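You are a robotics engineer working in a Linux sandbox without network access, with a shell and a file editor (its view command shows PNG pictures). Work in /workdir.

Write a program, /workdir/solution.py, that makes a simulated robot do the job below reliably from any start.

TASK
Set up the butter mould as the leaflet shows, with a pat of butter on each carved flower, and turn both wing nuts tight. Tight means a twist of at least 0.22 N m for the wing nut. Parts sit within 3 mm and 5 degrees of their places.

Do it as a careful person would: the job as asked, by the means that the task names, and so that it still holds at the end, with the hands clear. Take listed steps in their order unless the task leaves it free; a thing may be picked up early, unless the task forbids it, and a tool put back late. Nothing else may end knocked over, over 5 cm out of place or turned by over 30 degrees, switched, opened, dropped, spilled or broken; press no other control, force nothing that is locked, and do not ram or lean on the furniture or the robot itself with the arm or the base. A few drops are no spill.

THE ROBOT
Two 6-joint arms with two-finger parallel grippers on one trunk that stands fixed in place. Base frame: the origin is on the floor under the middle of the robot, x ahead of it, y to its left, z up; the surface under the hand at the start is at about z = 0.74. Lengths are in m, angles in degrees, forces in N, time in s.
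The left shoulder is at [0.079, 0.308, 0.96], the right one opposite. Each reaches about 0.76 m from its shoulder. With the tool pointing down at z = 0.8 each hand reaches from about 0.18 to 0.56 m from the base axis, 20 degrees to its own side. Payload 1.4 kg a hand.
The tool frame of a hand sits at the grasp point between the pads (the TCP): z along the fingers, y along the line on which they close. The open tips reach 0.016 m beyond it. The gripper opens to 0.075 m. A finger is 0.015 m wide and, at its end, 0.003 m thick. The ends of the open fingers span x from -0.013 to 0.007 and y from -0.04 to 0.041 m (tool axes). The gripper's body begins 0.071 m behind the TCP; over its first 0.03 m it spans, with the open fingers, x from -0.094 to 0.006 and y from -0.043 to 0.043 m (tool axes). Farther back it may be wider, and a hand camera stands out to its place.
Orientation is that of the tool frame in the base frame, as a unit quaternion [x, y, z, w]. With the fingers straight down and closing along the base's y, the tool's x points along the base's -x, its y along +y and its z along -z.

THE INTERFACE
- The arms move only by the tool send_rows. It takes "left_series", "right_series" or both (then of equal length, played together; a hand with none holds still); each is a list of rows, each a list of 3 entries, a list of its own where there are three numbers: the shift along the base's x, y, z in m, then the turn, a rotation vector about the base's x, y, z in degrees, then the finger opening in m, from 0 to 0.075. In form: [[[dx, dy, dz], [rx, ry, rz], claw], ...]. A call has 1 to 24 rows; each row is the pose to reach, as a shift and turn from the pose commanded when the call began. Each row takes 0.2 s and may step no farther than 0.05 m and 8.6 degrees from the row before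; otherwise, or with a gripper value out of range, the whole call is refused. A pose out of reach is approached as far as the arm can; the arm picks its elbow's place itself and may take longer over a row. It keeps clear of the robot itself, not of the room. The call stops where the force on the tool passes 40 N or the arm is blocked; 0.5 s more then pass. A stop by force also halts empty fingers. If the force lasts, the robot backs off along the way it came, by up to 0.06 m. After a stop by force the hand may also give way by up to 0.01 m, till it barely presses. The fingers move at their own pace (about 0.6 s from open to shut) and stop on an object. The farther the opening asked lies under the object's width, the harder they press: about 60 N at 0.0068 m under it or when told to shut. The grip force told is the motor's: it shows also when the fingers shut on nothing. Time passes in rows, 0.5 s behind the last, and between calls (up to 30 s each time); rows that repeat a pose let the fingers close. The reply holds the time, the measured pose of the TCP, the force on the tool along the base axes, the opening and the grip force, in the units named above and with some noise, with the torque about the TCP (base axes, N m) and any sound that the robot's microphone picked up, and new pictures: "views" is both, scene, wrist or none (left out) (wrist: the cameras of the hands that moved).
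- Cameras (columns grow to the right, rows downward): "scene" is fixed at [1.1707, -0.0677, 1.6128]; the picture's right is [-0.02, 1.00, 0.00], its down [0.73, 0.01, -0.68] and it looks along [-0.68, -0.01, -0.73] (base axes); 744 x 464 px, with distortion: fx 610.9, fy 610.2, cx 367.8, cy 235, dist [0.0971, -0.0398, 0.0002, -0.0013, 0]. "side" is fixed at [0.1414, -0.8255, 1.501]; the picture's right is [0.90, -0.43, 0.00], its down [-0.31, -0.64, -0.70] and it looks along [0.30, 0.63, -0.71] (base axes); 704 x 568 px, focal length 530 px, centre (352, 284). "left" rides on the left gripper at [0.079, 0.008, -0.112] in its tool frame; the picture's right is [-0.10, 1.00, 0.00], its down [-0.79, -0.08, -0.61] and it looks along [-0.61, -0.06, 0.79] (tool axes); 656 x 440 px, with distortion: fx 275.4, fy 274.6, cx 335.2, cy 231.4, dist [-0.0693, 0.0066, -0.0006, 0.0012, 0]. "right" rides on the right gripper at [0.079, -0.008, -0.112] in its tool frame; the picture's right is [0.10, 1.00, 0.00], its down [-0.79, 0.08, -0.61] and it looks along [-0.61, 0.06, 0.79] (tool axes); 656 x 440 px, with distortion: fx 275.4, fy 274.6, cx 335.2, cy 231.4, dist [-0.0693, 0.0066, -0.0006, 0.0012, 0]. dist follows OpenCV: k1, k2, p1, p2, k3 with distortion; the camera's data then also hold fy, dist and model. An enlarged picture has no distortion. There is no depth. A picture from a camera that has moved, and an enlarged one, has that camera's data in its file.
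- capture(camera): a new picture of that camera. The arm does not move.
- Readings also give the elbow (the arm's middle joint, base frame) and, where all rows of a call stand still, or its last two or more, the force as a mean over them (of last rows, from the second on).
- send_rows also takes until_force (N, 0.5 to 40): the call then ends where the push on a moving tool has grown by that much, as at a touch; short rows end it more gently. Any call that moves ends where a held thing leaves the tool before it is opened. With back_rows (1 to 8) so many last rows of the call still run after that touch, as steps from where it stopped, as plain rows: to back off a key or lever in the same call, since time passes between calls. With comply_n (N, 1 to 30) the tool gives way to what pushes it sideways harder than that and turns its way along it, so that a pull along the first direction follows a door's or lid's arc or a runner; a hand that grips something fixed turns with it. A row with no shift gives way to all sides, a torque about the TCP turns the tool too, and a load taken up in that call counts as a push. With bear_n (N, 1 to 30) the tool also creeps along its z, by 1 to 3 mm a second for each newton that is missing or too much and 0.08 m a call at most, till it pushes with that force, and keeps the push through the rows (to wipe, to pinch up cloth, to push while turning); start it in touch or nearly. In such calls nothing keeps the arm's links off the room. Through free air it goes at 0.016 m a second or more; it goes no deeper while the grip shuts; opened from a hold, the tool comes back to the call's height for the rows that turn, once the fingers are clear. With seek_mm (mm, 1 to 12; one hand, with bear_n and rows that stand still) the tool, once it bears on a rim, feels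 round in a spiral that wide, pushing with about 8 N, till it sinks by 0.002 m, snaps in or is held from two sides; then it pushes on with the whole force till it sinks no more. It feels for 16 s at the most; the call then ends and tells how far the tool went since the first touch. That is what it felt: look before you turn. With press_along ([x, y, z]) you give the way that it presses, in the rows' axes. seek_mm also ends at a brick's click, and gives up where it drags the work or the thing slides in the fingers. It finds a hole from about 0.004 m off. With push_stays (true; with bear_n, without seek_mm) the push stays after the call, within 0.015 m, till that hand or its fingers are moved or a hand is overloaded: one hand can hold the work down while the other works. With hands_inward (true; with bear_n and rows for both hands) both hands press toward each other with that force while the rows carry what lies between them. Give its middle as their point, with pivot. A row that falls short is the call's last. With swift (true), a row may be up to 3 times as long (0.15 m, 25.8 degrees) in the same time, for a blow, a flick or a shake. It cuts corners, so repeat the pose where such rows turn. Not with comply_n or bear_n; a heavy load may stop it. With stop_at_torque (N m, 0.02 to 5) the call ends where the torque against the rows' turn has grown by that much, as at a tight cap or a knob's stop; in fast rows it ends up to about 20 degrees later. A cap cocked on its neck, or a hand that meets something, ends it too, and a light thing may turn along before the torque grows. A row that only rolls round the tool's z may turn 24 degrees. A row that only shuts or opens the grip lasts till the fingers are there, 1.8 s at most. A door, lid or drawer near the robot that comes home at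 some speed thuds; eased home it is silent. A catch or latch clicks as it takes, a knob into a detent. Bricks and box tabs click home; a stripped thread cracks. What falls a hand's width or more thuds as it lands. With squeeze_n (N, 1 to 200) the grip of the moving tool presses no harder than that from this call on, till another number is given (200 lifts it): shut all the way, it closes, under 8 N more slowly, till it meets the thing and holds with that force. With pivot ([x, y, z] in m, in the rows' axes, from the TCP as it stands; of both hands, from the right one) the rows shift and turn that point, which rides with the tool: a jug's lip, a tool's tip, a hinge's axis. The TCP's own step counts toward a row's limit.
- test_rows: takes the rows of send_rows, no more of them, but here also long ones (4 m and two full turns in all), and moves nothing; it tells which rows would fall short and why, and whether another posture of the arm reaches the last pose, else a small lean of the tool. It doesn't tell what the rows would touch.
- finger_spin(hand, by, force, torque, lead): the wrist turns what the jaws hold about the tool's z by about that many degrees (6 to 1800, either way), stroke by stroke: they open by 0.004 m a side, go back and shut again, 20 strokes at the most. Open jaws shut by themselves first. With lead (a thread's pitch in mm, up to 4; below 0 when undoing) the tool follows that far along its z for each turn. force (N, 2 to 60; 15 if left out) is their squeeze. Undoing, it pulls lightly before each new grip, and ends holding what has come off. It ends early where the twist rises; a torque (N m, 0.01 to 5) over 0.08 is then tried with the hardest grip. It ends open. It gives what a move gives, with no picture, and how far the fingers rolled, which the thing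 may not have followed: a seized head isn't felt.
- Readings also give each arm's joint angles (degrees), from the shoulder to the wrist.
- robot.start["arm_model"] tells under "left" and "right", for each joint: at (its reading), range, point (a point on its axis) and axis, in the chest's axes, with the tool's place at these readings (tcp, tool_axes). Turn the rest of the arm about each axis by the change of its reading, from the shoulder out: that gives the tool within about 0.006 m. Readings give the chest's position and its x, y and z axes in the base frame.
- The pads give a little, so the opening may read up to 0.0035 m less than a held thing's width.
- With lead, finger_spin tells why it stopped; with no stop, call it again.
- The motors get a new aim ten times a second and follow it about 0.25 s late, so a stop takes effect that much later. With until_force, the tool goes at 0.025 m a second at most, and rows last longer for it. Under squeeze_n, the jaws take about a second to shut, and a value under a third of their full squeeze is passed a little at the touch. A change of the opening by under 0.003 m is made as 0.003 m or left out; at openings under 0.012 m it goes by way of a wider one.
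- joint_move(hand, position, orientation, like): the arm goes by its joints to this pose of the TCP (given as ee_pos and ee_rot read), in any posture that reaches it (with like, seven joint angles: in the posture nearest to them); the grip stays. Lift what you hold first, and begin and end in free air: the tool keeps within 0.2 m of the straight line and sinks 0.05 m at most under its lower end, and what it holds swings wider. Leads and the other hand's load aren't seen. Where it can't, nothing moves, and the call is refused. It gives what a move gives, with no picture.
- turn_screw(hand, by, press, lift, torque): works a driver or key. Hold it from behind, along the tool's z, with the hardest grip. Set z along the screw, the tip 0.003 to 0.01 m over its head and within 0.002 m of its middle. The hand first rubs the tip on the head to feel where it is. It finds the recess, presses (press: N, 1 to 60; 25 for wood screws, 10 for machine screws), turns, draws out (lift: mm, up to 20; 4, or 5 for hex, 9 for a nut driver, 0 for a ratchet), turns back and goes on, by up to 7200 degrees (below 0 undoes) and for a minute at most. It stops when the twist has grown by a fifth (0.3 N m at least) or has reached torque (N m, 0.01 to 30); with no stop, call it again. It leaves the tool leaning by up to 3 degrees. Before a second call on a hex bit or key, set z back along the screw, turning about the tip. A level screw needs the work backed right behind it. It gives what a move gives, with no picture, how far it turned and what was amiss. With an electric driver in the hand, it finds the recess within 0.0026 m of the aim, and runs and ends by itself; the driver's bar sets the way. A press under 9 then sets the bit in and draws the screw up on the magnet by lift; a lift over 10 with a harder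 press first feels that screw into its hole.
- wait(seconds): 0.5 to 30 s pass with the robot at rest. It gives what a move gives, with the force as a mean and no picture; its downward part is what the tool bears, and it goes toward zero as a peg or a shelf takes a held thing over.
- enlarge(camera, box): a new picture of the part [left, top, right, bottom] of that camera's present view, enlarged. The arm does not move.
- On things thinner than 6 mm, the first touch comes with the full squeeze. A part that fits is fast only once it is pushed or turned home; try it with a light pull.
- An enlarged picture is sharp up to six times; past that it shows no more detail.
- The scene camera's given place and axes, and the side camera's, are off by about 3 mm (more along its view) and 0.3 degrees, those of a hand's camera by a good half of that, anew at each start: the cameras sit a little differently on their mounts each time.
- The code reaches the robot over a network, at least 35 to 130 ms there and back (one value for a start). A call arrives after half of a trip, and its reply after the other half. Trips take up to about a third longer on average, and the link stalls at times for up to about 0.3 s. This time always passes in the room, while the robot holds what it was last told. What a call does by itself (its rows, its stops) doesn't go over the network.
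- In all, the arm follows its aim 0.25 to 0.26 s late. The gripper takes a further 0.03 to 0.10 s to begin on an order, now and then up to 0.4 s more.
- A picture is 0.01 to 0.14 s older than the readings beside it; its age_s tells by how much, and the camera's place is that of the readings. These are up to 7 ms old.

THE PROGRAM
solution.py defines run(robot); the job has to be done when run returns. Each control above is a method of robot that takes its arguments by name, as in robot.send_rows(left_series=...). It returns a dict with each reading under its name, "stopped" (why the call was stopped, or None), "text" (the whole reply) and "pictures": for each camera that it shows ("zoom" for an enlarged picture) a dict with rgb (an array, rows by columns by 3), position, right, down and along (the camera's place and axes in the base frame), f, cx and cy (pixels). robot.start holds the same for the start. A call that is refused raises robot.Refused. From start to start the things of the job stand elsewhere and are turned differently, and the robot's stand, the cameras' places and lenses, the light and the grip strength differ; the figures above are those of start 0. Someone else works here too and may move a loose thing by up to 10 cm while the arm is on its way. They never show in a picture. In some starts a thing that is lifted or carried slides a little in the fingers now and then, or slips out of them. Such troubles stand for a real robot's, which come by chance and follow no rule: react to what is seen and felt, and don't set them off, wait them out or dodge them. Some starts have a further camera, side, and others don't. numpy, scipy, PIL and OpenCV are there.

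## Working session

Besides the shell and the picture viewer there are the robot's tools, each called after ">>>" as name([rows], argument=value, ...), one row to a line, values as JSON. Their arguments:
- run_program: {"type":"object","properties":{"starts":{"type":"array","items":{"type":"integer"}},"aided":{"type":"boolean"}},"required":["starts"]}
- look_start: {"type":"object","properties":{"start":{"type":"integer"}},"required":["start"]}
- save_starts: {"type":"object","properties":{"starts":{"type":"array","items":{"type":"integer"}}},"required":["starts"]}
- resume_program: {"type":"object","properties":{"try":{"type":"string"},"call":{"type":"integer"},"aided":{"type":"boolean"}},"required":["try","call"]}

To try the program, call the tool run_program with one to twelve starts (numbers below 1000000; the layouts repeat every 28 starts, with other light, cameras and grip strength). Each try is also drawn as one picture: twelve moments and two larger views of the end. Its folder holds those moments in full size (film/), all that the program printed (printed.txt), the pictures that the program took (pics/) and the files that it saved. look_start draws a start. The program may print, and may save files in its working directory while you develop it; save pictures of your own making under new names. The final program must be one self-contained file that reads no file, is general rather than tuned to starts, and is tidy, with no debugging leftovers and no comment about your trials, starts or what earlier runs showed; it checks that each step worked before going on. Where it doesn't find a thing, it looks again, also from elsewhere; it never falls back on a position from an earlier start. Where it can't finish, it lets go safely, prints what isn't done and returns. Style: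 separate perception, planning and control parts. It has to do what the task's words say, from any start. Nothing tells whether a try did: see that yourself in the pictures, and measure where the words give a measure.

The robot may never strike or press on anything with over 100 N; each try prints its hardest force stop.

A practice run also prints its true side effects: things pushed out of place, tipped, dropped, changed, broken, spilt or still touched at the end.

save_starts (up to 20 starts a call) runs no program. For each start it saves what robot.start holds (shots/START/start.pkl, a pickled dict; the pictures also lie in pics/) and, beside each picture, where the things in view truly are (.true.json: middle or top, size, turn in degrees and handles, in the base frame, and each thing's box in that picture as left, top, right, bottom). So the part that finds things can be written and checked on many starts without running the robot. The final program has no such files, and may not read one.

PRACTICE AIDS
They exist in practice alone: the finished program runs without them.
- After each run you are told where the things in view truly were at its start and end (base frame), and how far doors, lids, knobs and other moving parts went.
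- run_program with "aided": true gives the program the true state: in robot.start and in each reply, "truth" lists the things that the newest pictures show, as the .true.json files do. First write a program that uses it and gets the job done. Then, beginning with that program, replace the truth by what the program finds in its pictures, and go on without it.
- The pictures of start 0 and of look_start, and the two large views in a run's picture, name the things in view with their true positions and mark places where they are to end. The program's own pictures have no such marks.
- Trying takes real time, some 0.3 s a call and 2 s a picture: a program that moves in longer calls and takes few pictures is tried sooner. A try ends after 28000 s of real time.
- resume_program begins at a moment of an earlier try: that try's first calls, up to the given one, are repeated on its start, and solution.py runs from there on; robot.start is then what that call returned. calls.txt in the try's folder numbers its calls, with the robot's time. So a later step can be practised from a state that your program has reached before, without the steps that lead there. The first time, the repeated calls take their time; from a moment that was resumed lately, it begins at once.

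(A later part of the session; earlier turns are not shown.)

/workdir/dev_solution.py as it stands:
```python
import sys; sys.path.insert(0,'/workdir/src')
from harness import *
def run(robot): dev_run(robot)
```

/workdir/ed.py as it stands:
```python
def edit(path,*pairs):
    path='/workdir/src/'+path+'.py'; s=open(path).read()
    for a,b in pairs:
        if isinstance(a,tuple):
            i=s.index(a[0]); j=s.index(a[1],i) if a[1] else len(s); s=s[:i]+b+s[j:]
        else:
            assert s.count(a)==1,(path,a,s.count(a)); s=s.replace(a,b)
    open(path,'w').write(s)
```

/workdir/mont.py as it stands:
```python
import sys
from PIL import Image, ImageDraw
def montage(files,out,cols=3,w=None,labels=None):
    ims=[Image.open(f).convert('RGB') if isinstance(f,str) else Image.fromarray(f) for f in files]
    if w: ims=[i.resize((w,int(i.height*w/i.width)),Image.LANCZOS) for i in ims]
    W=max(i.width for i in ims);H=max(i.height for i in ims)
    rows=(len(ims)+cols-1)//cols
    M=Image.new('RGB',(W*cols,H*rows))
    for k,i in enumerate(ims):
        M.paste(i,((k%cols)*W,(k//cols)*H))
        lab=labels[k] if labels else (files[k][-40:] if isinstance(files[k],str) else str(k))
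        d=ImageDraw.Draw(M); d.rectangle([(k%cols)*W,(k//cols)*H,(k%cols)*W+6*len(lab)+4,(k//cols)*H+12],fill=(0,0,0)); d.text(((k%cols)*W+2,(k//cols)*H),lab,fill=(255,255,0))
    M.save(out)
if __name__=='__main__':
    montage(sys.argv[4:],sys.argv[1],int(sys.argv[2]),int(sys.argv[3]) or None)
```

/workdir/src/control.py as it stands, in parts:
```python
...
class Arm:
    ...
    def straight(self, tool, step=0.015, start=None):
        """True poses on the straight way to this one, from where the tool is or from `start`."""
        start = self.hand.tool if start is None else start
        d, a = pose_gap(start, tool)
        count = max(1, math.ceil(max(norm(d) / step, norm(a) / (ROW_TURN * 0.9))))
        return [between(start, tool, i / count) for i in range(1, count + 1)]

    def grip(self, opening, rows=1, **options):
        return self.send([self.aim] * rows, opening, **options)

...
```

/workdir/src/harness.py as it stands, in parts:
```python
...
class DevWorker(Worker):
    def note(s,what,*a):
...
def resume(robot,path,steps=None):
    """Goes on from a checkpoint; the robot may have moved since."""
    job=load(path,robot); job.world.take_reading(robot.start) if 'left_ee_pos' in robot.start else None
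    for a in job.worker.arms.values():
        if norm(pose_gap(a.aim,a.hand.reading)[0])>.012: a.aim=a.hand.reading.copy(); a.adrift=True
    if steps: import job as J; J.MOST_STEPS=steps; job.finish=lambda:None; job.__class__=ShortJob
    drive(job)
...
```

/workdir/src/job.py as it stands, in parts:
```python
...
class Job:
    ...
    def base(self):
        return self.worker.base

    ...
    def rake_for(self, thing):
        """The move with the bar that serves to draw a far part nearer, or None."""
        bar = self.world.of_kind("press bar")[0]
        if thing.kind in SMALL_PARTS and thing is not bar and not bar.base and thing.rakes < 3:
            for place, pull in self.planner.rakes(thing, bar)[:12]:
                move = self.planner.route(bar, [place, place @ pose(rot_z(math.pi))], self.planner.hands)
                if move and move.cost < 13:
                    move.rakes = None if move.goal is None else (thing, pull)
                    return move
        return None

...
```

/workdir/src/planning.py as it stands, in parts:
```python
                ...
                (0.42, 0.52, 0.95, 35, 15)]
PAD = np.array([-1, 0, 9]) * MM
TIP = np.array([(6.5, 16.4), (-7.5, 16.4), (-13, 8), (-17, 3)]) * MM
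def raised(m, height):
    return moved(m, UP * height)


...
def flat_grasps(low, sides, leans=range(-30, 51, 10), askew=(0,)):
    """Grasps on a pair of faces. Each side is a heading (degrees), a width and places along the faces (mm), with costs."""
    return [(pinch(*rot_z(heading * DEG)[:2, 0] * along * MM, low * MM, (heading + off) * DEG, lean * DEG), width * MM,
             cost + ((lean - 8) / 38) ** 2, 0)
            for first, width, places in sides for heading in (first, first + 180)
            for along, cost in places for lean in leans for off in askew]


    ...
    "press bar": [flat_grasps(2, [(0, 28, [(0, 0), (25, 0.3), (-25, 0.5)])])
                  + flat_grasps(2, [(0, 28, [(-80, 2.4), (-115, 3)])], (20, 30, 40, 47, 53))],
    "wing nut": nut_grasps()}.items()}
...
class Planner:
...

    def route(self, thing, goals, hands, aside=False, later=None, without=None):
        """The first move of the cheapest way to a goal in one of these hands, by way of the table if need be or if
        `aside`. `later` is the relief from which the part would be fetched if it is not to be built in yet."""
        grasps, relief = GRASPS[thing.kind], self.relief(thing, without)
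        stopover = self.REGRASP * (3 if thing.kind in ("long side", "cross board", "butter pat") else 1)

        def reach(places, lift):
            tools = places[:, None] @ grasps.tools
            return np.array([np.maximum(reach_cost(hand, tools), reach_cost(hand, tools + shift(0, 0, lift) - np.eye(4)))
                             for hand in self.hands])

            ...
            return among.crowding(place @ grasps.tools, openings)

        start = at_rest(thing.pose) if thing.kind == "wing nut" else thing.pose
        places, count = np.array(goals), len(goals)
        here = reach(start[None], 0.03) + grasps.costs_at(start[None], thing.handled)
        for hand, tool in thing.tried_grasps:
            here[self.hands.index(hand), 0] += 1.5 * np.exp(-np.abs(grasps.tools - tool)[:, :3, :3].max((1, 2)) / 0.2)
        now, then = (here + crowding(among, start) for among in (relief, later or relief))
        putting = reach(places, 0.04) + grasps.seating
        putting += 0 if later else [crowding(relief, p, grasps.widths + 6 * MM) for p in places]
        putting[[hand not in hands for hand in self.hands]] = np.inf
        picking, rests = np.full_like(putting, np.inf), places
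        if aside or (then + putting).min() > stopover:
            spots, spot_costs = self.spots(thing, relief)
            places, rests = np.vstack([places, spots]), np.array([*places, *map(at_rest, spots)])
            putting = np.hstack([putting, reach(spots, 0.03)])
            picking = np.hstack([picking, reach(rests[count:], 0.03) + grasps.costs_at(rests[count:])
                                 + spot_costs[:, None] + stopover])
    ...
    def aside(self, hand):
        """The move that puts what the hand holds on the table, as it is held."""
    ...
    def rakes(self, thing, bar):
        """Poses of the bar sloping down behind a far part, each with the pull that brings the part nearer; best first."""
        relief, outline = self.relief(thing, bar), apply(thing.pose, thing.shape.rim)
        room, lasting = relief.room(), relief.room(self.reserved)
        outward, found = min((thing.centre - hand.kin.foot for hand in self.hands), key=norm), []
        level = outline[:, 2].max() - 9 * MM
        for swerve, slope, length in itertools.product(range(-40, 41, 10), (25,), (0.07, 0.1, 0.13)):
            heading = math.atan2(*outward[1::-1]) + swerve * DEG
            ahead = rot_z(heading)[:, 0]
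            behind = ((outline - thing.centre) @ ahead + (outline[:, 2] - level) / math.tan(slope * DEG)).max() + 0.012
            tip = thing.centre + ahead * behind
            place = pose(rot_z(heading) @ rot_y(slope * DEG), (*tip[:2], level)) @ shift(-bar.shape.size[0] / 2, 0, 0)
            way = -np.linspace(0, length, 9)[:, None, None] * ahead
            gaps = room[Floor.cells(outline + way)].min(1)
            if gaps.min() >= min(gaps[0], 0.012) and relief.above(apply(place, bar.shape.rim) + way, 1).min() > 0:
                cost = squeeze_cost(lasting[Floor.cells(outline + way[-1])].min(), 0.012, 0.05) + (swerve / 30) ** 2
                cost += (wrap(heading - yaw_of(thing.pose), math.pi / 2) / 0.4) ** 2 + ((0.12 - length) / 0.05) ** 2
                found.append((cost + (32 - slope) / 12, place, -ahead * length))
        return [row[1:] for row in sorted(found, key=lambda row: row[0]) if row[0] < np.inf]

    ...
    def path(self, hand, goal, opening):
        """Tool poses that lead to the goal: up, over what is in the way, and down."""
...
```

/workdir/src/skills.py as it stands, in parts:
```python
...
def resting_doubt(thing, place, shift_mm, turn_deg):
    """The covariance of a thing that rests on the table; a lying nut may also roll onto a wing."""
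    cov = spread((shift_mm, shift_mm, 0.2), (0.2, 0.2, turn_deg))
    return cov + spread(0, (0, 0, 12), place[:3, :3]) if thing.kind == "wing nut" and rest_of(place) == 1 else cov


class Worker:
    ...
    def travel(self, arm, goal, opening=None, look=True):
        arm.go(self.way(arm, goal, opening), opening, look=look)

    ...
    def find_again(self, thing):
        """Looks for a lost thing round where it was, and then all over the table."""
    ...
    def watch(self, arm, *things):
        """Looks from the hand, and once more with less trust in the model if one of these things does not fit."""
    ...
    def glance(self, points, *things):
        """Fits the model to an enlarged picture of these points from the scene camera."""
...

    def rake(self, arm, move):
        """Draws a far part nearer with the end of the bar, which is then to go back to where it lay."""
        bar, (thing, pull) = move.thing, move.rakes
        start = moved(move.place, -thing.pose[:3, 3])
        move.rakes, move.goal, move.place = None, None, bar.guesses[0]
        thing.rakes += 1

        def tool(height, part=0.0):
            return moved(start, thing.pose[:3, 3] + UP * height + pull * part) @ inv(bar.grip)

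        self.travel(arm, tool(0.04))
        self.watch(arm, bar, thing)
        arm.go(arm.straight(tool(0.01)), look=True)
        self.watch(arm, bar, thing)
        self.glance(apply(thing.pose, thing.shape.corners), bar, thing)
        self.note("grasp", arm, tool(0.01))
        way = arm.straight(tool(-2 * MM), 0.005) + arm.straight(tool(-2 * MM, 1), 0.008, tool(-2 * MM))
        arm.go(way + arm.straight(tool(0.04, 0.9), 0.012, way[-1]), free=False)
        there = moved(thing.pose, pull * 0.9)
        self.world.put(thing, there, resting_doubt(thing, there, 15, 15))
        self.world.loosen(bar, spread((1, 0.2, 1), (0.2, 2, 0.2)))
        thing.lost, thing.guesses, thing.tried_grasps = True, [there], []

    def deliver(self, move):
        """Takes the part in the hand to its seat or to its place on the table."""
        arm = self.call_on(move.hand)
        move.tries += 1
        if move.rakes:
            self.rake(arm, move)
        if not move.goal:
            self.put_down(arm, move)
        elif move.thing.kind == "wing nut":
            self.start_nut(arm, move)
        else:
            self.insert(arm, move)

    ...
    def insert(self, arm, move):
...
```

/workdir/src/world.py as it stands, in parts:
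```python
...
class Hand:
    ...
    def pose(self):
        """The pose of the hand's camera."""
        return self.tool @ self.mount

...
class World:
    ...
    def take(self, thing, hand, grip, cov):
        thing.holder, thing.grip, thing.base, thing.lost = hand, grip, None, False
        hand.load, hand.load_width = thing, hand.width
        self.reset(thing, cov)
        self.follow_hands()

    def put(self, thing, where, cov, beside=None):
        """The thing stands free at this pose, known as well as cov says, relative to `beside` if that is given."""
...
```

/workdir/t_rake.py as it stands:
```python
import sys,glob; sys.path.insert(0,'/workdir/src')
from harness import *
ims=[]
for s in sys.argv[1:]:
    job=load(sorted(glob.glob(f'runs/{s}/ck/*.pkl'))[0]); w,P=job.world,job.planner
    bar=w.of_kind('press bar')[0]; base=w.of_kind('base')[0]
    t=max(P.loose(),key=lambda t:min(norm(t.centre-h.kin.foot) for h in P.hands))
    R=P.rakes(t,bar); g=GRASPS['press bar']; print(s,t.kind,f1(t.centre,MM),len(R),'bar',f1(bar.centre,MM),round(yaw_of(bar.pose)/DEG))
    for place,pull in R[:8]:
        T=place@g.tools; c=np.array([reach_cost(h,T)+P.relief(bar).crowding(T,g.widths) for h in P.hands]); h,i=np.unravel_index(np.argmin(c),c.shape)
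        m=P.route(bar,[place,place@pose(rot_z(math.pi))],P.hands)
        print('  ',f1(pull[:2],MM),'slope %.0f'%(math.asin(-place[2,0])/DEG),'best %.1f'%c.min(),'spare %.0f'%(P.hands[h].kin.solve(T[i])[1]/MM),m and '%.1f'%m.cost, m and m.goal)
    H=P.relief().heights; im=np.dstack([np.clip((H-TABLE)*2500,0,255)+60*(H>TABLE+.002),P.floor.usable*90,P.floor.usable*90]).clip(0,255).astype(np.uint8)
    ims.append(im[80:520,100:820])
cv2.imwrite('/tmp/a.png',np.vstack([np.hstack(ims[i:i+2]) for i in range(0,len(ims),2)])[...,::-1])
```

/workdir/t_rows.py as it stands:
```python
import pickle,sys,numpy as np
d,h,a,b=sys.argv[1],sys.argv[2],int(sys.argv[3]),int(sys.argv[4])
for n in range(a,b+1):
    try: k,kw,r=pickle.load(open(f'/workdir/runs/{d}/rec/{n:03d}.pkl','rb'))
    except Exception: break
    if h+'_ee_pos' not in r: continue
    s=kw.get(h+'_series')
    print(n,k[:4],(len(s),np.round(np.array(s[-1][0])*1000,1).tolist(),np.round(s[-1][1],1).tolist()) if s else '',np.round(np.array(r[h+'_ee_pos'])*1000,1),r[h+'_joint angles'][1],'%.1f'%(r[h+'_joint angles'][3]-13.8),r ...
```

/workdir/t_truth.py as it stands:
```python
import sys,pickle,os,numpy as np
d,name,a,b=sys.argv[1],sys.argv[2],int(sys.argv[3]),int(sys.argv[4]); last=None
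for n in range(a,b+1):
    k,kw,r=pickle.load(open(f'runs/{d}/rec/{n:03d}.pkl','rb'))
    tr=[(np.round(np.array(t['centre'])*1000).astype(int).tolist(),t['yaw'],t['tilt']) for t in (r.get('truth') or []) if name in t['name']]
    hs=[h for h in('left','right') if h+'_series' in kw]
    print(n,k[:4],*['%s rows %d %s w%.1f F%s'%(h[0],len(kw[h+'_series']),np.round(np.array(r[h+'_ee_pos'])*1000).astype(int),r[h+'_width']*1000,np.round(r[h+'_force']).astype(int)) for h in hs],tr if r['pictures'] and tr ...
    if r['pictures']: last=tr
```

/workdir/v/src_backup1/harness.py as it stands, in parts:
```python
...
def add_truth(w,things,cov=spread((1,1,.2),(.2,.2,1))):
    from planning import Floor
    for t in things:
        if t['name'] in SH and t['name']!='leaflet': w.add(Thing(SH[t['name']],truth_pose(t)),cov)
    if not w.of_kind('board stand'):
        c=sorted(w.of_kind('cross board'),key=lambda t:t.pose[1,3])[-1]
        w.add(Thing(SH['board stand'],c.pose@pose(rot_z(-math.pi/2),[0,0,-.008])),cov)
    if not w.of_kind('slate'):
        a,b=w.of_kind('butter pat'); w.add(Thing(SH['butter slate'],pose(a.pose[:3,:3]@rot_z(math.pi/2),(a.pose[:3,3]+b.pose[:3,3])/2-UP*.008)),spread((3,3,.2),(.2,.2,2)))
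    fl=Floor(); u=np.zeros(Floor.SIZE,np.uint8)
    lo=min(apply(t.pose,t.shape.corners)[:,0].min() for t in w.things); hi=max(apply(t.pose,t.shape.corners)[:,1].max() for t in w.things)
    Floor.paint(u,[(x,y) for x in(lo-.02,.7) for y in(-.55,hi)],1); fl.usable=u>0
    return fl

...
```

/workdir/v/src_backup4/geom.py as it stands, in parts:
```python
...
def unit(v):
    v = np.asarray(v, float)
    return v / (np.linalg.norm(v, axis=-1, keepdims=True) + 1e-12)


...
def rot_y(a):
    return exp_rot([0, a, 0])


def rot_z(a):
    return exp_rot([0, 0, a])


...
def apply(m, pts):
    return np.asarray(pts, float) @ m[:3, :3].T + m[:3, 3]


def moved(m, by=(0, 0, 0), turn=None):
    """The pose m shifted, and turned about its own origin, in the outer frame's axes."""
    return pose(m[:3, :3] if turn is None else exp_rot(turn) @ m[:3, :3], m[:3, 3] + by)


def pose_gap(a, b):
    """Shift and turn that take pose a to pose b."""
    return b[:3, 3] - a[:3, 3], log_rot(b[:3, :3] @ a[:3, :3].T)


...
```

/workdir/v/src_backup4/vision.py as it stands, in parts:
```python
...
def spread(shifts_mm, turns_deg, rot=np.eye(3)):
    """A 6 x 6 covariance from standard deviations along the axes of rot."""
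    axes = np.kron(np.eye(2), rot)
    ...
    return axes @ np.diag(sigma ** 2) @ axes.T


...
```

```bash
cd /workdir; python - <<'E'
from ed import edit
edit('geom',('def pose_gap(a, b):','''def about(point, rot):
    """The turn about this point."""
    return pose(rot, point - rot @ point)


def pose_gap(a, b):'''))
edit('planning',
('''PAD = np.array''','''RAKE_HOLD, RAKE_SLOPE, DROOP = np.array([-115, 0, 7]) * MM, 38 * DEG, 30 * DEG
PAD = np.array'''),
('''                  + flat_grasps(2, [(0, 28, [(-80, 2.4), (-115, 3)])], (20, 30, 40, 47, 53))],''',
 '''                  + flat_grasps(2, [(0, 28, [(RAKE_HOLD[0] / MM, 3)])], (20, 30, 40, 47, 53))],'''),
('''    def route(self, thing, goals, hands, aside=False, later=None, without=None):''','''    def route(self, thing, goals, hands, aside=False, later=None, without=None, as_rake=False):'''),
('''        putting = reach(places, 0.04) + grasps.seating
''','''        putting = reach(places, 0.04) + grasps.seating + np.where(as_rake & (np.abs(grasps.tools[:, 0, 3]) < 0.1), np.inf, 0)
'''),
('''        for swerve, slope, length in itertools.product(range(-40, 41, 10), (25,), (0.07, 0.1, 0.13)):''','''        for swerve, length in itertools.product(range(-40, 41, 10), (0.07, 0.1, 0.13)):'''),
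('math.tan(slope * DEG)','math.tan(RAKE_SLOPE)'),('rot_y(slope * DEG), (*tip','rot_y(RAKE_SLOPE), (*tip'),
('cost + (32 - slope) / 12, place, -ahead','cost, place @ about(RAKE_HOLD, rot_y(-DROOP)), -ahead'),
('''"""Poses of the bar sloping down behind a far part, each with the pull that brings the part nearer; best first."""''',
 '''"""Poses from which the bar would droop down behind a far part, each with the pull that brings the part nearer;
        best first."""'''))
edit('job',('pose(rot_z(math.pi))], self.planner.hands)','pose(rot_z(math.pi))], self.planner.hands, as_rake=True)'),('move.cost < 13','move.cost < 12'))
edit('skills',(('    def rake(self, arm, move):','    def deliver'),'''    def swing(self, arm, move, first, last):
        """Lets the bar turn in a light grip on one end, from one slope to another, with its other end on the table."""
        bar, level = move.thing, move.place @ move.tool
        ahead, length = -unit(np.cross(UP, level[:3, 1])), bar.shape.size[0] / 2 - RAKE_HOLD[0]
        way = [moved(level, length * (ahead * (1 - math.cos(a)) + UP * math.sin(a))) for a in np.linspace(first, last, 12)]
        self.travel(arm, raised(way[0], 0.005), look=False)
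        arm.grip(0, 3, squeeze_n=2)
        arm.go(way, free=False)
        arm.grip(0, 3, squeeze_n=200)
        self.world.take(bar, arm.hand, about(PAD, rot_y(last)) @ inv(move.tool), spread((2, 0.2, 2), (0.4, 3, 0.4)))
        arm.go(arm.straight(raised(arm.hand.tool, 0.02)), look=True)
        self.watch(arm, bar)

    def rake(self, arm, move):
        """Draws a far part nearer with the end of the bar, which is then to go back to where it lay."""
        bar, (thing, pull) = move.thing, move.rakes
        start = moved(move.place @ move.tool @ about(PAD, rot_y(DROOP)) @ inv(move.tool), -thing.pose[:3, 3])
        move.rakes, move.goal, move.place = None, None, bar.guesses[0]
        thing.rakes += 1

        def tool(height, part=0.0):
            return moved(start, thing.pose[:3, 3] + UP * height + pull * part) @ inv(bar.grip)

        self.swing(arm, move, 0, DROOP)
        self.travel(arm, tool(0.04))
        self.watch(arm, bar, thing)
        arm.go(arm.straight(tool(0.01)), look=True)
        self.watch(arm, bar, thing)
        self.glance(apply(thing.pose, thing.shape.corners), bar, thing)
        self.note("grasp", arm, tool(0.01))
        way = arm.straight(tool(-2 * MM), 0.005) + arm.straight(tool(-2 * MM, 1), 0.008, tool(-2 * MM))
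        arm.go(way + arm.straight(tool(0.04, 0.9), 0.012, way[-1]), free=False)
        there = moved(thing.pose, pull * 0.9)
        self.world.put(thing, there, resting_doubt(thing, there, 15, 15))
        thing.lost, thing.guesses, thing.tried_grasps = True, [there], []
        self.swing(arm, move, DROOP, 0)

'''))
E
python t_rake.py 039_start11 042_start13 042_start16 039_start17 042_start18 039_start0 | awk '!/^   /{n=0} {if(n++<4)print}'
cat > solution.py <<'E'
import sys; sys.path.insert(0,'/workdir/src')
from harness import *
import harness
def run(robot):
    harness.VERB=True
    resume(robot,'/workdir/runs/054_start18/ck/132.pkl',3)
E
```

```text
039_start11 carved plate [758.1 214.7 745.8] 17 bar [314.5 -239.2 747.3] 90
   [-69.9 -3.7] slope 8 best 0.0 spare 77 4.4 1
   [-68.2 -15.8] slope 8 best 0.0 spare 62 4.6 1
   [-69.5 8.5] slope 8 best 0.0 spare 81 4.4 1
042_start13 carved plate [650.1 -470.5 745.9] 16 bar [409.8 -336.9 746.9] 102
   [-99.4 10.6] slope 8 best 0.0 spare 82 1.4 1
   [-129.3 13.8] slope 8 best 0.0 spare 82 1.4 1
   [-129.7 -8.8] slope 8 best 0.0 spare 94 1.9 1
042_start16 pressing block [755.3 -414.1 745.1] 18 bar [286.5 -325.1 747.0] 95
   [-121.6 -45.9] slope 8 best 3.5 spare 40 12.9 None
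   [-93.6 -35.3] slope 8 best 3.5 spare 40 12.9 None
   [-98.3 -18.5] slope 8 best 0.0 spare 71 7.4 None
039_start17 carved plate [739.9 -191.9 746.0] 21 bar [346.4 -322.6 747.0] 88
   [-98.8 -15.7] slope 8 best 0.0 spare 78 6.8 None
   [-94.5 -32.6] slope 8 best 0.0 spare 76 6.8 None
   [-87.4 -48.5] slope 8 best 0.0 spare 79 7.1 None
042_start18 carved plate [767.8 388.6 746.0] 25 bar [353.4 -215.6 747.0] 94
   [-129.8 6.5] slope 8 best 0.0 spare 79 4.4 1
   [-99.9 5.0] slope 8 best 0.0 spare 79 4.4 1
   [-129.0 -16.1] slope 8 best 0.0 spare 80 4.4 1
039_start0 carved plate [694.4 131.1 745.9] 26 bar [290.8 -419.6 746.8] 87
   [-106.6 74.4] slope 8 best 0.0 spare 82 4.7 1
   [-92.1 91.8] slope 8 best 0.0 spare 80 4.7 1
   [-82.0 57.2] slope 8 best 0.0 spare 82 4.7 1
```

>>> resume_program(try="054_start18", call=132, aided=true)

```text
start 18: the program ran to its end; ended at 458 s after 36 calls; force stops 0; side effects: none; picture: runs/058_start18/film.png
truly, at the start (base frame, m): mould base middle [0.512, 0.038, 0.8], turned -89.0 degrees; long side middle [0.414, 0.437, 0.776], turned 31.0 degrees; long side middle [0.44, 0.394, 0.776], turned 31.0 degrees; cross board middle [0.466, 0.351, 0.773], turned 31.0 degrees; cross board middle [0.492, 0.309, 0.773], turned 31.0 degrees; cross board middle [0.518, 0.266, 0.773], turned 31.0 degrees; carved plate middle [0.764, 0.393, 0.746], turned -94.0 degrees; butter pat middle [0.461, -0.181, 0.762], turned -6.0 degrees; pressing block middle [0.389, 0.146, 0.756], turned -139.0 degrees; carved plate middle [0.469, -0.377, 0.746], turned 41.0 degrees; butter pat middle [0.453, -0.266, 0.762], turned -6.0 degrees; pressing block middle [0.687, -0.345, 0.756], turned 83.0 degrees; press bar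 middle [0.351, -0.214, 0.747], turned 95.0 degrees; wing nut middle [0.372, -0.014, 0.749], turned -106.0 degrees; wing nut middle [0.685, -0.212, 0.749], turned 127.0 degrees; butter slate middle [0.457, -0.224, 0.744], turned -96.0 degrees
truly, at the end (base frame, m): mould base middle [0.365, 0.092, 0.8], turned -90.0 degrees; long side middle [0.414, 0.437, 0.776], turned 31.0 degrees; long side middle [0.44, 0.394, 0.776], turned 31.0 degrees; cross board middle [0.466, 0.351, 0.773], turned 31.0 degrees; cross board middle [0.492, 0.309, 0.773], turned 31.0 degrees; cross board middle [0.518, 0.266, 0.773], turned 31.0 degrees; carved plate middle [0.691, 0.398, 0.746], turned -93.0 degrees; butter pat middle [0.461, -0.181, 0.762], turned -6.0 degrees; pressing block middle [0.359, -0.459, 0.756], turned -160.0 degrees; carved plate middle [0.469, -0.377, 0.746], turned 41.0 degrees; butter pat middle [0.453, -0.266, 0.762], turned -6.0 degrees; pressing block middle [0.687, -0.345, 0.756], turned 83.0 degrees; press bar middle [0.563, 0.027, 0.747], turned 121.0 degrees; wing nut middle [0.312, 0.445, 0.751], turned 39.0 degrees; wing nut middle [0.344, -0.353, 0.751], turned -18.0 degrees; butter slate middle [0.457, -0.224, 0.744], turned -96.0 degrees
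calls 168 troubles 0 ['STUCK too many tries have failed'] STUCK too many tries have failed
```

```bash
cd /workdir; cut -c1-220 runs/058_start18/log.txt; ls runs/058_start18/ov
```

```text
[132 374s] === move press bar left cost 5.7 lean 45 w 28 [561.8 19.3 738.9] -> [741.3 383.1 879.5] True 
[133 377s] look l press 0.96/107 | bad: []
[134 379s] look l press 0.97/82 | bad: []
[135 381s] look l press 0.88/53 | bad: []
[135 381s] grasp miss [1.1 -0.2 0.6] [-0.3 0.0 -0.2]
[136 383s] width 27.0 28.0
[137 384s] look l press 0.79/53 | bad: []
[142 394s] look l press 0.97/92 | bad: []
[143 400s] look l press 0.93/91 carve 1.00/57 | bad: []
[144 402s] look l press 0.92/91 carve 1.00/58 | bad: []
[145 402s] glance press 0.77/294 carve 1.00/192 | bad: []
[145 402s] grasp miss [-1.9 1.5 2.7] [0.2 -0.0 0.2]
[152 420s] look l press 0.85/51 | bad: []
[154 424s] tilt 0.95
[156 427s] look l press 0.97/104 | bad: []
CK 156 113s real 6s cpu
[157 431s] spot carved plate was [656.3 391.2 740.0] ('q 1.00 share 1.00', '[701.4 389.7 740.0]', 86, 0) [([0.691, 0.398, 0.746], -93.0, 0), ([0.469, -0.377, 0.746], 41.0, 0)]
CK 157 119s real 7s cpu
[157 431s] === move wing nut right cost 3.6 lean 44 w 46 [520.5 -448.9 748.0] -> [340.0 -360.0 743.9] False 
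[159 440s] look r wing  0.97/62 | bad: []
[160 441s] look r wing  0.91/79 | bad: []
[161 443s] look r wing  0.93/91 | bad: []
[161 443s] grasp miss [0.8 -1.1 2.8] [0.1 -0.1 0.2]
[162 445s] width 44.4 46.0
[163 447s] look r wing  0.92/74 | bad: []
[166 456s] tilt 25.25
[168 458s] look r wing  0.97/99 | bad: []
CK 168 172s real 10s cpu
STUCK too many tries have failed
133.jpg
134.jpg
135.jpg
137.jpg
142.jpg
143.jpg
144.jpg
145.jpg
152.jpg
156.jpg
157.jpg
159.jpg
160.jpg
161.jpg
163.jpg
168.jpg
```

```bash
cd /workdir/runs/058_start18; python ../../mont.py /tmp/a.png 2 700 ov/142.jpg ov/144.jpg ov/145.jpg ov/157.jpg; cd /workdir; python t_truth.py 058_start18 plate 143 157 | head -20;  python t_rows.py 058_start18 left 145 147 | head -30
```

```text
143 send l rows 24 [610 400 945] w27.0 F[-1  0  0] [([764, 393, 746], -94.0, 0), ([469, -377, 746], 41.0, 0)]
144 send l rows 4 [614 400 917] w27.0 F[ 0  1 -1] 
145 enla 
146 send l rows 24 [500 404 944] w27.0 F[-3 -1 -3] 
147 send l rows 1 [501 404 944] w27.0 F[-2 -1  0] 
148 send l rows 19 [519 105 877] w27.0 F[-1  0  0] 
149 send l rows 3 [519 105 876] w27.8 F[-2  0  0] 
150 send l rows 13 [503 132 750] w27.8 F[0 0 1] 
151 send l rows 3 [504 132 750] w27.0 F[-1 -1  0] 
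152 send l rows 3 [506 132 773] w27.0 F[ 1  0 -2] [([691, 398, 746], -93.0, 0), ([469, -377, 746], 41.0, 0)]
153 send l rows 9 [499 135 767] w27.0 F[1 1 2] 
154 send l rows 6 [505 132 750] w27.0 F[0 0 2] 
155 send l rows 2 [506 132 750] w45.1 F[-1  0  0] 
156 send l rows 5 [511 132 805] w45.1 F[-1  0  0] 
157 send l rows 13 [546 381 868] w75.1 F[0 1 0] 
146 send (24, [-114.3, 3.7, 28.9], [-0.4, 0.3, -0.3]) [500.5 404.3 944.4] 16.0 86.8 [-3.2, -1.0, -3.0] 0.027
147 send (1, [0.0, 0.0, 0.0], [0.0, 0.0, 0.0]) [500.6 404.1 944.5] 16.0 86.8 [-2.0, -0.6, -0.3] 0.027
```

View /tmp/a.png

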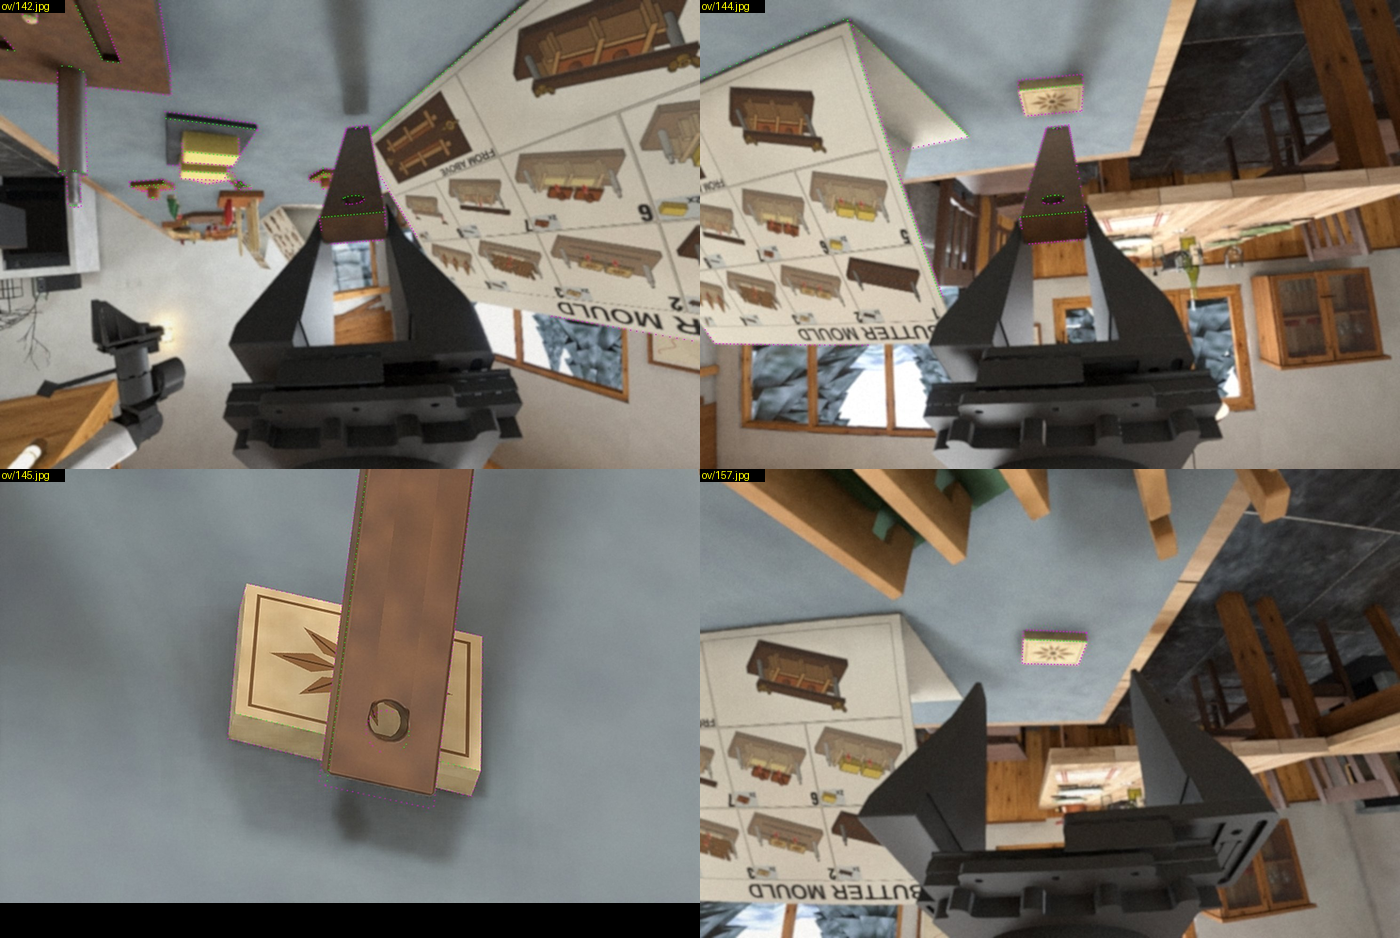

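```bash
cd /workdir; python - <<'E'
from ed import edit
edit('planning',('        self.rakes = None\n','        self.rakes, self.droop = None, 0\n'))
edit('skills',('def swing(self, arm, move, first, last):','def swing(self, arm, move, droop):'),
('''"""Lets the bar turn in a light grip on one end, from one slope to another, with its other end on the table."""''','''"""Lets the bar turn to this slope in a light grip on one end, with its other end on the table."""'''),
('np.linspace(first, last, 12)','np.linspace(move.droop, droop, 12)'),
('''        arm.grip(0, 3, squeeze_n=2)
        arm.go(way, free=False)
''','''        arm.grip(0, 3, squeeze_n=2)
        move.droop = droop
        arm.go(way, free=False)
'''),
('rot_y(last))','rot_y(droop))'),
('self.swing(arm, move, 0, DROOP)','self.swing(arm, move, DROOP)'),
('''        self.swing(arm, move, DROOP, 0)
''',''),
('''            self.rake(arm, move)
''','''            self.rake(arm, move)
        if move.droop:
            self.swing(arm, move, 0)
'''))
edit('job',(('        elif lost:\n','        elif any(seat.thing'),'''        elif self.move and self.move.thing.holder and not self.base.lost:
            if self.move.tries > 1 and not self.move.droop:
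                self.move = self.planner.aside(self.move.hand)
            self.worker.deliver(self.move)
        elif lost:
            lost[0].lost = True
            self.worker.find_again(lost[0])
'''),
('''                for hand in self.world.hands.values():
                    if hand.load:
                        self.worker.deliver(self.planner.aside(hand))
''','''                if self.move and self.move.thing.holder:
                    self.worker.deliver(self.move if self.move.droop else self.planner.aside(self.move.hand))
'''))
E
cp dev_solution.py solution.py; cat sumlog.sh; cat src/finding.py
```

```text
#!/bin/bash
# usage: sumlog.sh 042
for d in runs/$1_*; do echo "== $d $(grep CK $d/log.txt | tail -1)"; awk '/=== move/{m=$0} /TROUBLE|STUCK|CRASH|thud|out of reach|spot|STOP.*force|blocked/{if(m!=""){print m; m=""}; print}' $d/log.txt | cut -c1-${2:-170} | head -${3:-30}; done
from world import *

# A wing nut rests standing, lying on its boss, or nodding on the boss's rim and the tops of its wings.
LYING = pose(rot_x(math.pi / 2), UP * 9 * MM)
NODDING = pose(rot_x(123.2 * DEG), UP * 14.1 * MM)

# Ranges of warmth, hue and brightness, all as logarithms and relative to the mat.
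TONES = {"mat": ((-0.2, 0.05), (-0.1, 0.1), (-0.45, 0.25)),
         "slate": ((-0.35, 0.04), (-0.15, 0.05), (-1.3, -0.35)),
         "green": ((-0.4, 0.2), (0.35, 9), (-2.5, -0.2)),
         "brown": ((0.15, 0.62), (-0.2, -0.02), (-2, -0.1)),
         "orange": ((0.5, 1.1), (-0.12, 0.01), (-1.5, 0.2)),
         "tan": ((0.42, 0.9), (0.025, 0.12), (-1.5, 0.5)),
         "cream": ((0.22, 0.65), (0.04, 0.2), (-0.7, 0.9)),
         "yellow": ((0.28, 0.95), (0.2, 0.45), (-1, 0.9)),
         "brass": ((0.3, 1.4), (0.13, 0.35), (-1.6, 0.7)),
         "glint": ((0.14, 0.6), (-0.05, 0.3), (0.2, 2)),
         "paper": ((0.13, 0.75), (-0.15, 0.12), (-1.2, 1.2))}
TONE_SOFTNESS = (0.07, 0.05, 0.2)
BEAM_LOW = 0.79
WORK_AREA = np.array([(0.12, -0.66), (0.95, 0.76)])


class Floor:
    """The table seen from above, in cells: where a part may be put down, and how high unknown things stand."""

    CELL, CORNER, SIZE = 2 * MM, np.array([-0.1, -0.9]), (550, 900)

    def __init__(self):
        self.usable = np.zeros(self.SIZE, bool)
        self.heights = np.full(self.SIZE, TABLE, np.float32)
        self.paint(self.heights, BEAM.corners, BEAM_LOW + BEAM.size[2])

    @classmethod
    def cells(cls, pts):
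        at = np.rint((np.asarray(pts)[..., :2] - cls.CORNER) / cls.CELL).astype(int)
        return np.clip(at[..., 0], 0, cls.SIZE[0] - 1), np.clip(at[..., 1], 0, cls.SIZE[1] - 1)

    def shun(self, point):
        i, j = self.cells(point)
        self.usable[max(i - 8, 0):i + 8, max(j - 8, 0):j + 8] = False

    @classmethod
    def paint(cls, image, pts, value):
        cv2.fillConvexPoly(image, cv2.convexHull(np.column_stack(cls.cells(pts)[::-1]).astype(np.int32)), float(value))


def disc(radius):
    return cv2.getStructuringElement(cv2.MORPH_ELLIPSE, (2 * round(radius) + 1,) * 2)


def table_grid(low, high, cell):
    return np.mgrid[low[0]:high[0]:cell, low[1]:high[1]:cell].transpose(1, 2, 0)


class Picture:
    """A view read for its colours. `covers` are the parts of the robot that may be in it."""

    def __init__(self, view, covers):
        self.view, self.covers, self.tones = view, covers, {}
        logs = np.log(view.smooth + 8) @ np.float32([[1, -0.5, 1 / 3], [0, 1, 1 / 3], [-1, -0.5, 1 / 3]])
        samples = logs[1::3, 1::3]
        self.table = view.on_level(np.mgrid[1:view.height:3, 1:view.width:3][::-1].transpose(1, 2, 0), TABLE)
        self.covered = hidden(view.pose[:3, 3], self.table, covers, 2 * MM).reshape(samples.shape[:2])
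        useful = (np.abs(self.table[:, :2] - [0.5, 0]) < [0.3, 0.6]).all(1) & ~self.covered.ravel()
        samples = samples.reshape(-1, 3)[useful if useful.sum() > 200 else slice(None)]
        rank = samples @ [1, 0, -0.2] + np.abs(samples[:, 1] - np.median(samples[:, 1]))
        self.features = logs - np.median(samples[rank <= np.percentile(rank, 25)], axis=0)
        self.features[..., 1] /= np.maximum(self.features[..., 0], 0.3)
        self.features[..., 0] += self.features[..., 2] / 4

    def likeness(self, names):
        """For each pixel, from 0 to 1, how well it matches one of these tones."""
        for name in set(names) - set(self.tones):
            low, high = np.float32(TONES[name]).T
            beyond = np.maximum(low - self.features, self.features - high) / np.float32(TONE_SOFTNESS)
            self.tones[name] = np.clip(1 - beyond.max(2), 0, 1)
        return np.max([self.tones[name] for name in names], axis=0)

    def open_pixels(self, bodies):
        """1 where neither the robot nor one of these bodies stands before the table."""
        covered = hidden(self.view.pose[:3, 3], self.table, bodies, 2 * MM).reshape(self.covered.shape) | self.covered
        return cv2.resize(1 - covered.astype(np.float32), (self.view.width, self.view.height))

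    def lay_out(self, image, grid, height):
        """The image's values over each cell of the grid at this height; 0 out of view."""
        pixel, depth, flat = self.view.project(np.dstack([grid, np.full(grid.shape[:2], TABLE + height)]))
        pixel[(depth < 0.02) | (np.abs(flat) > 1.7).any(-1)] = -9
        return cv2.remap(image, pixel.astype(np.float32), None, cv2.INTER_LINEAR)


class Sighting:
    """A pose of a thing, how well a picture agrees with it (0 to 1), and the share of its outline that is in view."""

    def __init__(self, looks, where, quality, share):
        self.looks, self.pose, self.quality, self.share = looks, where, quality, share
        self.centre = apply(where, UP * looks.shape.size[2] / 2)
        self.weight = (quality - 0.35) * share


class Looks:
    """How a thing that rests in a certain way is recognised: by its tones at some heights (mm) and by its edges."""

    def __init__(self, shape, layers, turns, rest=np.eye(4), period=math.pi, cell=3):
        self.shape, self.cell, self.yaws = shape, cell * MM, np.arange(turns) * period / turns
        self.layers = [(height * MM, tones.split()) for height, tones in layers]
        self.tones = sorted({tone for _, tones in self.layers for tone in tones})
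        self.rest = shift(*-apply(rest, UP * shape.size[2] / 2)[:2], 0) @ rest

    def place(self, xy, yaw):
        return pose(rot_z(yaw), (*xy, TABLE)) @ self.rest

    @functools.cache
    def stencils(self, yaw):
        """The thing's cross-sections at the layers' heights, and a ring round them, as weights about its middle."""
        where = self.place((0, 0), yaw)
        half = (np.ceil(np.abs(apply(where, self.shape.corners)[:, :2]).max(0) / self.cell) + 5) * self.cell
        grid, cuts = table_grid(-half, half + self.cell / 2, self.cell), []
        for height, _ in self.layers:
            pts = apply(inv(where), np.dstack([grid, np.full(grid.shape[:2], TABLE + height)]))
            cuts.append(np.float32(np.any([(pts @ planes[:, :3].T + planes[:, 3] < self.cell / 4).all(2)
                                           for planes, _ in self.shape.solids], axis=0)))
        ring = cv2.dilate(np.max(cuts, axis=0), disc(4)) - cv2.dilate(np.max(cuts, axis=0), disc(1))
        return [cut / cut.sum() / len(cuts) for cut in cuts] + [-ring / ring.sum()]

    def find(self, picture, known, area=WORK_AREA, count=3):
        """Sightings at the places where the thing's tones fill its shape and stop round it."""
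        grid, free = table_grid(*area, self.cell), picture.open_pixels(known)
        laid = [picture.lay_out((picture.likeness(tones) - 0.5) * free, grid, height) for height, tones in self.layers]
        laid.append(np.min(laid, axis=0))
        scores = [sum(cv2.filter2D(layer, -1, stencil, borderType=0) for layer, stencil in zip(laid, self.stencils(yaw)))
                  for yaw in self.yaws]
        best, turn, found = np.max(scores, axis=0), np.argmax(scores, axis=0), []
        while len(found) < count and best.max() > 0.42:
            at = np.unravel_index(np.argmax(best), best.shape)
            found.append(self.refine(picture, self.place(grid[at], self.yaws[turn[at]]), known))
            best[np.linalg.norm(grid - grid[at], axis=2) < 0.02 + self.shape.size[:2].min() / 3] = 0
        return sorted(found, key=lambda s: -s.weight)

    def refine(self, picture, where, known):
        """The sighting near this pose whose edges fit best."""
        view, body = picture.view, Body(self.shape, where)
        mover, size = Mover(body, apply(where, UP * self.shape.size[2] / 2)), norm(self.shape.size[:2]) / MM
        cov = spread((2.5 + size / 50, 2.5 + size / 50, 0.3), (0.2, 0.2, min(700 / size, 8)))
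        if len(visible_edges(view, body, known, picture.covers, 3.0)["pixel"]) < 10:
            return Sighting(self, where, 0.0, 0.0)
        search([view], [body], mover, cov, known, picture.covers, tries=400)
        fit([view], [body], [mover], cov * 3, known, picture.covers, blurs=(1.6, 1.0), spacing=3.0)
        return self.judge(picture, body, known)

    def judge(self, picture, body, known):
        """Whether there are edges on its outline, its tones within and the mat without."""
        view, eye = picture.view, picture.view.pose[:3, 3]
        e, whole = visible_edges(view, body, known, picture.covers, 3.0), edge_points(view, body, 3.0)
        pixel, normal = e["pixel"][e["rim"]], e["normal"][e["rim"]]
        if len(pixel) < 6:
            return Sighting(self, body.pose, 0.0, 0.0)
        alone = whole["rim"] & ~hidden(eye, apply(body.pose, whole["local"] + whole["lift"]), [body])
        outside = pixel + normal * 3.5
        bare = ~hidden(eye, view.on_level(outside, TABLE), [body, *known, *picture.covers])
        inner = view.colours(pixel - normal * 2.5, picture.likeness(self.tones)).mean()
        outer = (view.colours(outside, picture.likeness(["mat", "slate"]))[bare].sum() + 2) / (bare.sum() + 2)
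        on_edges = support(view, body, known, picture.covers)[0]
        return Sighting(self, body.pose, on_edges * min(inner / 0.9, 1) * (0.3 + 0.7 * outer), len(pixel) / alone.sum())


WANTED = [(Looks(SHAPES["base"], [(3, "brown"), (22, "brown")], 24, cell=4), 1),
          (Looks(FULL_RACK, [(4, "green tan"), (25, "tan"), (48, "tan")], 60, period=2 * math.pi, cell=4), 1),
          (Looks(SHAPES["leaflet"], [(1, "paper"), (70, "paper"), (150, "paper")], 48, period=2 * math.pi, cell=8), 1),
          (Looks(SHAPES["press bar"], [(2, "brown"), (12, "brown")], 45, cell=4), 1),
          (Looks(SHAPES["butter pat"], [(10, "yellow"), (34, "yellow")], 12, shift(0, 0, 8 * MM)), 2),
          (Looks(SHAPES["pressing block"], [(1, "orange"), (9, "orange")], 12), 2),
          (Looks(SHAPES["carved plate"], [(1, "cream tan"), (11, "cream tan")], 12), 2),
          (Looks(SHAPES["wing nut"], [(7.5, "brass glint"), (10.5, "brass glint")], 18, LYING, 2 * math.pi, 2.5), 2)]
UPSET = [Looks(SHAPES["butter pat"], [(2, "yellow"), (26, "yellow")], 12),
         Looks(SHAPES["wing nut"], [(4, "brass glint"), (11, "brass glint")], 12, cell=2.5),
         *(Looks(SHAPES[kind], [(low + 3, "tan"), (low + 45, "tan")], 45, shift(0, 0, low * MM))
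           for kind in ("long side", "cross board") for low in (0, 8)),
         *(Looks(SHAPES["wing nut"], [(6, "brass glint"), (12, "brass glint")], 18, rest, 2 * math.pi, 2.5)
           for rest in (LYING @ pose(rot_z(-20 * DEG)), LYING @ pose(rot_z(20 * DEG)), NODDING))]


class Finder:
    """Fills the world with the things that the pictures show."""

    def __init__(self, world):
        self.world, self.pictures, self.sightings, self.found = world, [], [], {}

    def read(self, view):
        beam = Body(BEAM, shift(0, 0, BEAM_LOW))
        return Picture(view, [beam] + [b for hand in self.world.hands.values() for b in hand.bodies()])

    def missing(self):
        return [looks for looks, count in WANTED if len(self.world.of_kind(looks.shape.name)) < count]

    def is_new(self, sighting):
        """Whether the place of the sighting is not taken by a known thing."""
        def inside(point, body):
            return (np.abs(apply(inv(body.pose), point) - UP * body.shape.size[2] / 2) < body.shape.size / 2 + 8 * MM).all()

        body = Body(sighting.looks.shape, sighting.pose)
        return not any(inside(sighting.centre, t) or inside(t.centre, body) for t in self.world.known
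                       if t.kind not in ("board stand", "slate"))

    def adopt(self, sighting, shift_mm):
        thing = Thing(sighting.looks.shape, sighting.pose)
        loose = thing.kind in ("base", "butter pat")
        self.found[thing] = sighting.looks
        return self.world.add(thing, spread((shift_mm, shift_mm, 1.5 if loose else 0.2), (0.3, 0.6 if loose else 0.3, 5)))

    def recognise(self, view, camera):
        """Finds known things in a view whose camera may be well off, and corrects the camera by them."""
        view.pose = camera.pose
        picture, pairs, found = self.read(view), [], []
        for looks in {looks for t, looks in self.found.items() if view.inside(view.project(t.centre)[0], -20)}:
            for s in looks.find(picture, []):
                twin = min(self.world.of_kind(looks.shape.name), key=lambda t: norm(t.centre - s.centre))
                if s.quality > 0.55 and s.share > 0.8:
                    pairs.append((norm(twin.centre - s.centre) - 0.1 * s.quality, twin, view.project(s.centre)[0]))
        for _, twin, pixel in sorted(pairs, key=lambda row: row[0]):
            if twin not in found and self.world.sight(view, camera, twin, pixel):
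                found.append(twin)
        return found

    def take_in(self, view, camera):
        """Fits what is known to the view and adds what it shows beyond doubt."""
        known = self.recognise(view, camera)
        self.world.observe(view, camera, known if len(known) < 3 else None)
        picture = self.read(view)
        for looks in self.missing():
            for sighting in looks.find(picture, self.world.things):
                if sighting.quality > 0.72 and sighting.share > 0.8 and looks in self.missing() and self.is_new(sighting):
                    self.world.observe(view, camera, [self.adopt(sighting, 25)], rough=False)
                elif sighting.quality > 0.35:
                    self.sightings.append(sighting)
        self.pictures.append(picture)

    def evidence(self, looks, where, known):
        """The weight of all pictures for a thing at this pose, and the pose that fits them together."""
        sightings = [looks.refine(picture, where, known) for picture in self.pictures]
        agreeing = [p for p, s in zip(self.pictures, sightings) if s.weight > 0.05]
        body = Body(looks.shape, max(sightings, key=lambda s: s.weight).pose)
        fit([p.view for p in agreeing], [body], [Mover(body, body.pose[:3, 3])], spread((5, 5, 0.3), (0.2, 0.2, 5)), known)
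        return sum(max(s.weight, s.weight / 3) for s in sightings), body.pose

    def settle(self):
        """Drops the things that the pictures taken together do not bear out, and adds those that they do."""
        for thing, looks in list(self.found.items()):
            if self.evidence(looks, thing.pose, [t for t in self.world.things if t is not thing])[0] < 0.3:
                self.world.things.remove(thing)
                del self.found[thing]
        for looks in self.missing():
            weighed = []
            for s in sorted((s for s in self.sightings if s.looks is looks and self.is_new(s)), key=lambda s: -s.weight)[:8]:
                weighed.append((*self.evidence(looks, s.pose, self.world.things), s))
            for weight, where, s in sorted(weighed, key=lambda row: -row[0]):
                if weight > 0.3 and looks in self.missing() and self.is_new(s):
                    self.adopt(Sighting(looks, where, s.quality, s.share), 4)

    def spot(self, view, thing, reach):
        """The best sighting of a lost thing within this reach of where it was, or None."""
        area = np.clip(thing.centre[:2] + np.outer([-1, 1], [1, 1]) * (reach + norm(thing.shape.size[:2]) / 2), *WORK_AREA)
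        picture = self.read(view)
        ways = [looks for looks in [looks for looks, _ in WANTED] + UPSET if looks.shape.name == thing.kind]
        sightings = [s for looks in ways for s in looks.find(picture, self.world.known, area) if self.is_new(s)]
        sightings += [ways[0].refine(picture, where, self.world.known) for where in thing.guesses]
        return max((s for s in sightings if s.share > 0.5), key=lambda s: s.quality, default=None)

    def add_holders(self):
        """Tells the boards from their stand, and puts the slate under the butter."""
        world = self.world
        for full in world.of_kind(FULL_RACK.name):
            world.things.remove(full)
            for kind, place in [("board stand", np.eye(4))] + RACK_SLOTS:
                thing = world.add(Thing(SHAPES[kind], full.pose @ place), np.zeros((6, 6)))
                world.put(thing, thing.pose, spread((1.5, 0.5, 0.2), (0.5, 0.2, 0.5), thing.pose[:3, :3]), full)
        a, b = (t.pose[:3, 3] for t in world.of_kind("butter pat"))
        if norm(a - b) < 0.1:
            where = pose(rot_z(math.atan2(*(a - b)[1::-1])), (*(a + b)[:2] / 2, TABLE))
            world.add(Thing(SHAPES["slate"], where), spread((3, 3, 0.2), (0.2, 0.2, 2)))

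    def floor(self):
        """Maps the bare mat, and carves out of the rest how high it may stand."""
        floor, things = Floor(), self.world.things
        grid = table_grid(Floor.CORNER, Floor.CORNER + (np.array(Floor.SIZE) - 0.5) * Floor.CELL, Floor.CELL)
        mats = [cv2.erode(p.likeness(["mat"]) * p.open_pixels([]), None) for p in self.pictures]
        bare = np.max([p.lay_out(mat, grid, 0) for p, mat in zip(self.pictures, mats)], axis=0) > 0.6
        other = sum(p.lay_out((1 - p.likeness(["mat", "slate"])) * p.open_pixels(things), grid, 0) for p in self.pictures)
        known = np.zeros(Floor.SIZE, np.uint8)
        for t in things:
            Floor.paint(known, apply(t.pose, t.shape.corners), 1)
        known = cv2.dilate(known, disc(5))
        count, labels = cv2.connectedComponents(cv2.morphologyEx(np.uint8(bare), cv2.MORPH_OPEN, disc(3)))
        mat = np.uint8(np.isin(labels, labels[(cv2.dilate(known, disc(3)) > 0) & (labels > 0)]))
        table = np.zeros(Floor.SIZE, np.uint8)
        Floor.paint(table, grid[mat > 0], 1)
        standing = cv2.morphologyEx(np.uint8(~bare & (other > 1.5)) & table & (1 - known), cv2.MORPH_OPEN, disc(4)) > 0
        floor.usable = (cv2.morphologyEx(mat | known, cv2.MORPH_CLOSE, disc(8)) & table > 0) & ~standing
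        for height in np.arange(0.01, 0.3, 0.015):
            floor.heights[standing] = np.maximum(floor.heights[standing], TABLE + height)
            cells = grid[standing]
            cells = np.resize(cells, (len(cells) // 500 + 1, 500, 2))
            clear = np.max([p.lay_out(mat, cells, height) for p, mat in zip(self.pictures, mats)], axis=0) > 0.6
            standing[standing] = ~clear.ravel()[:standing.sum()]
        return floor
```

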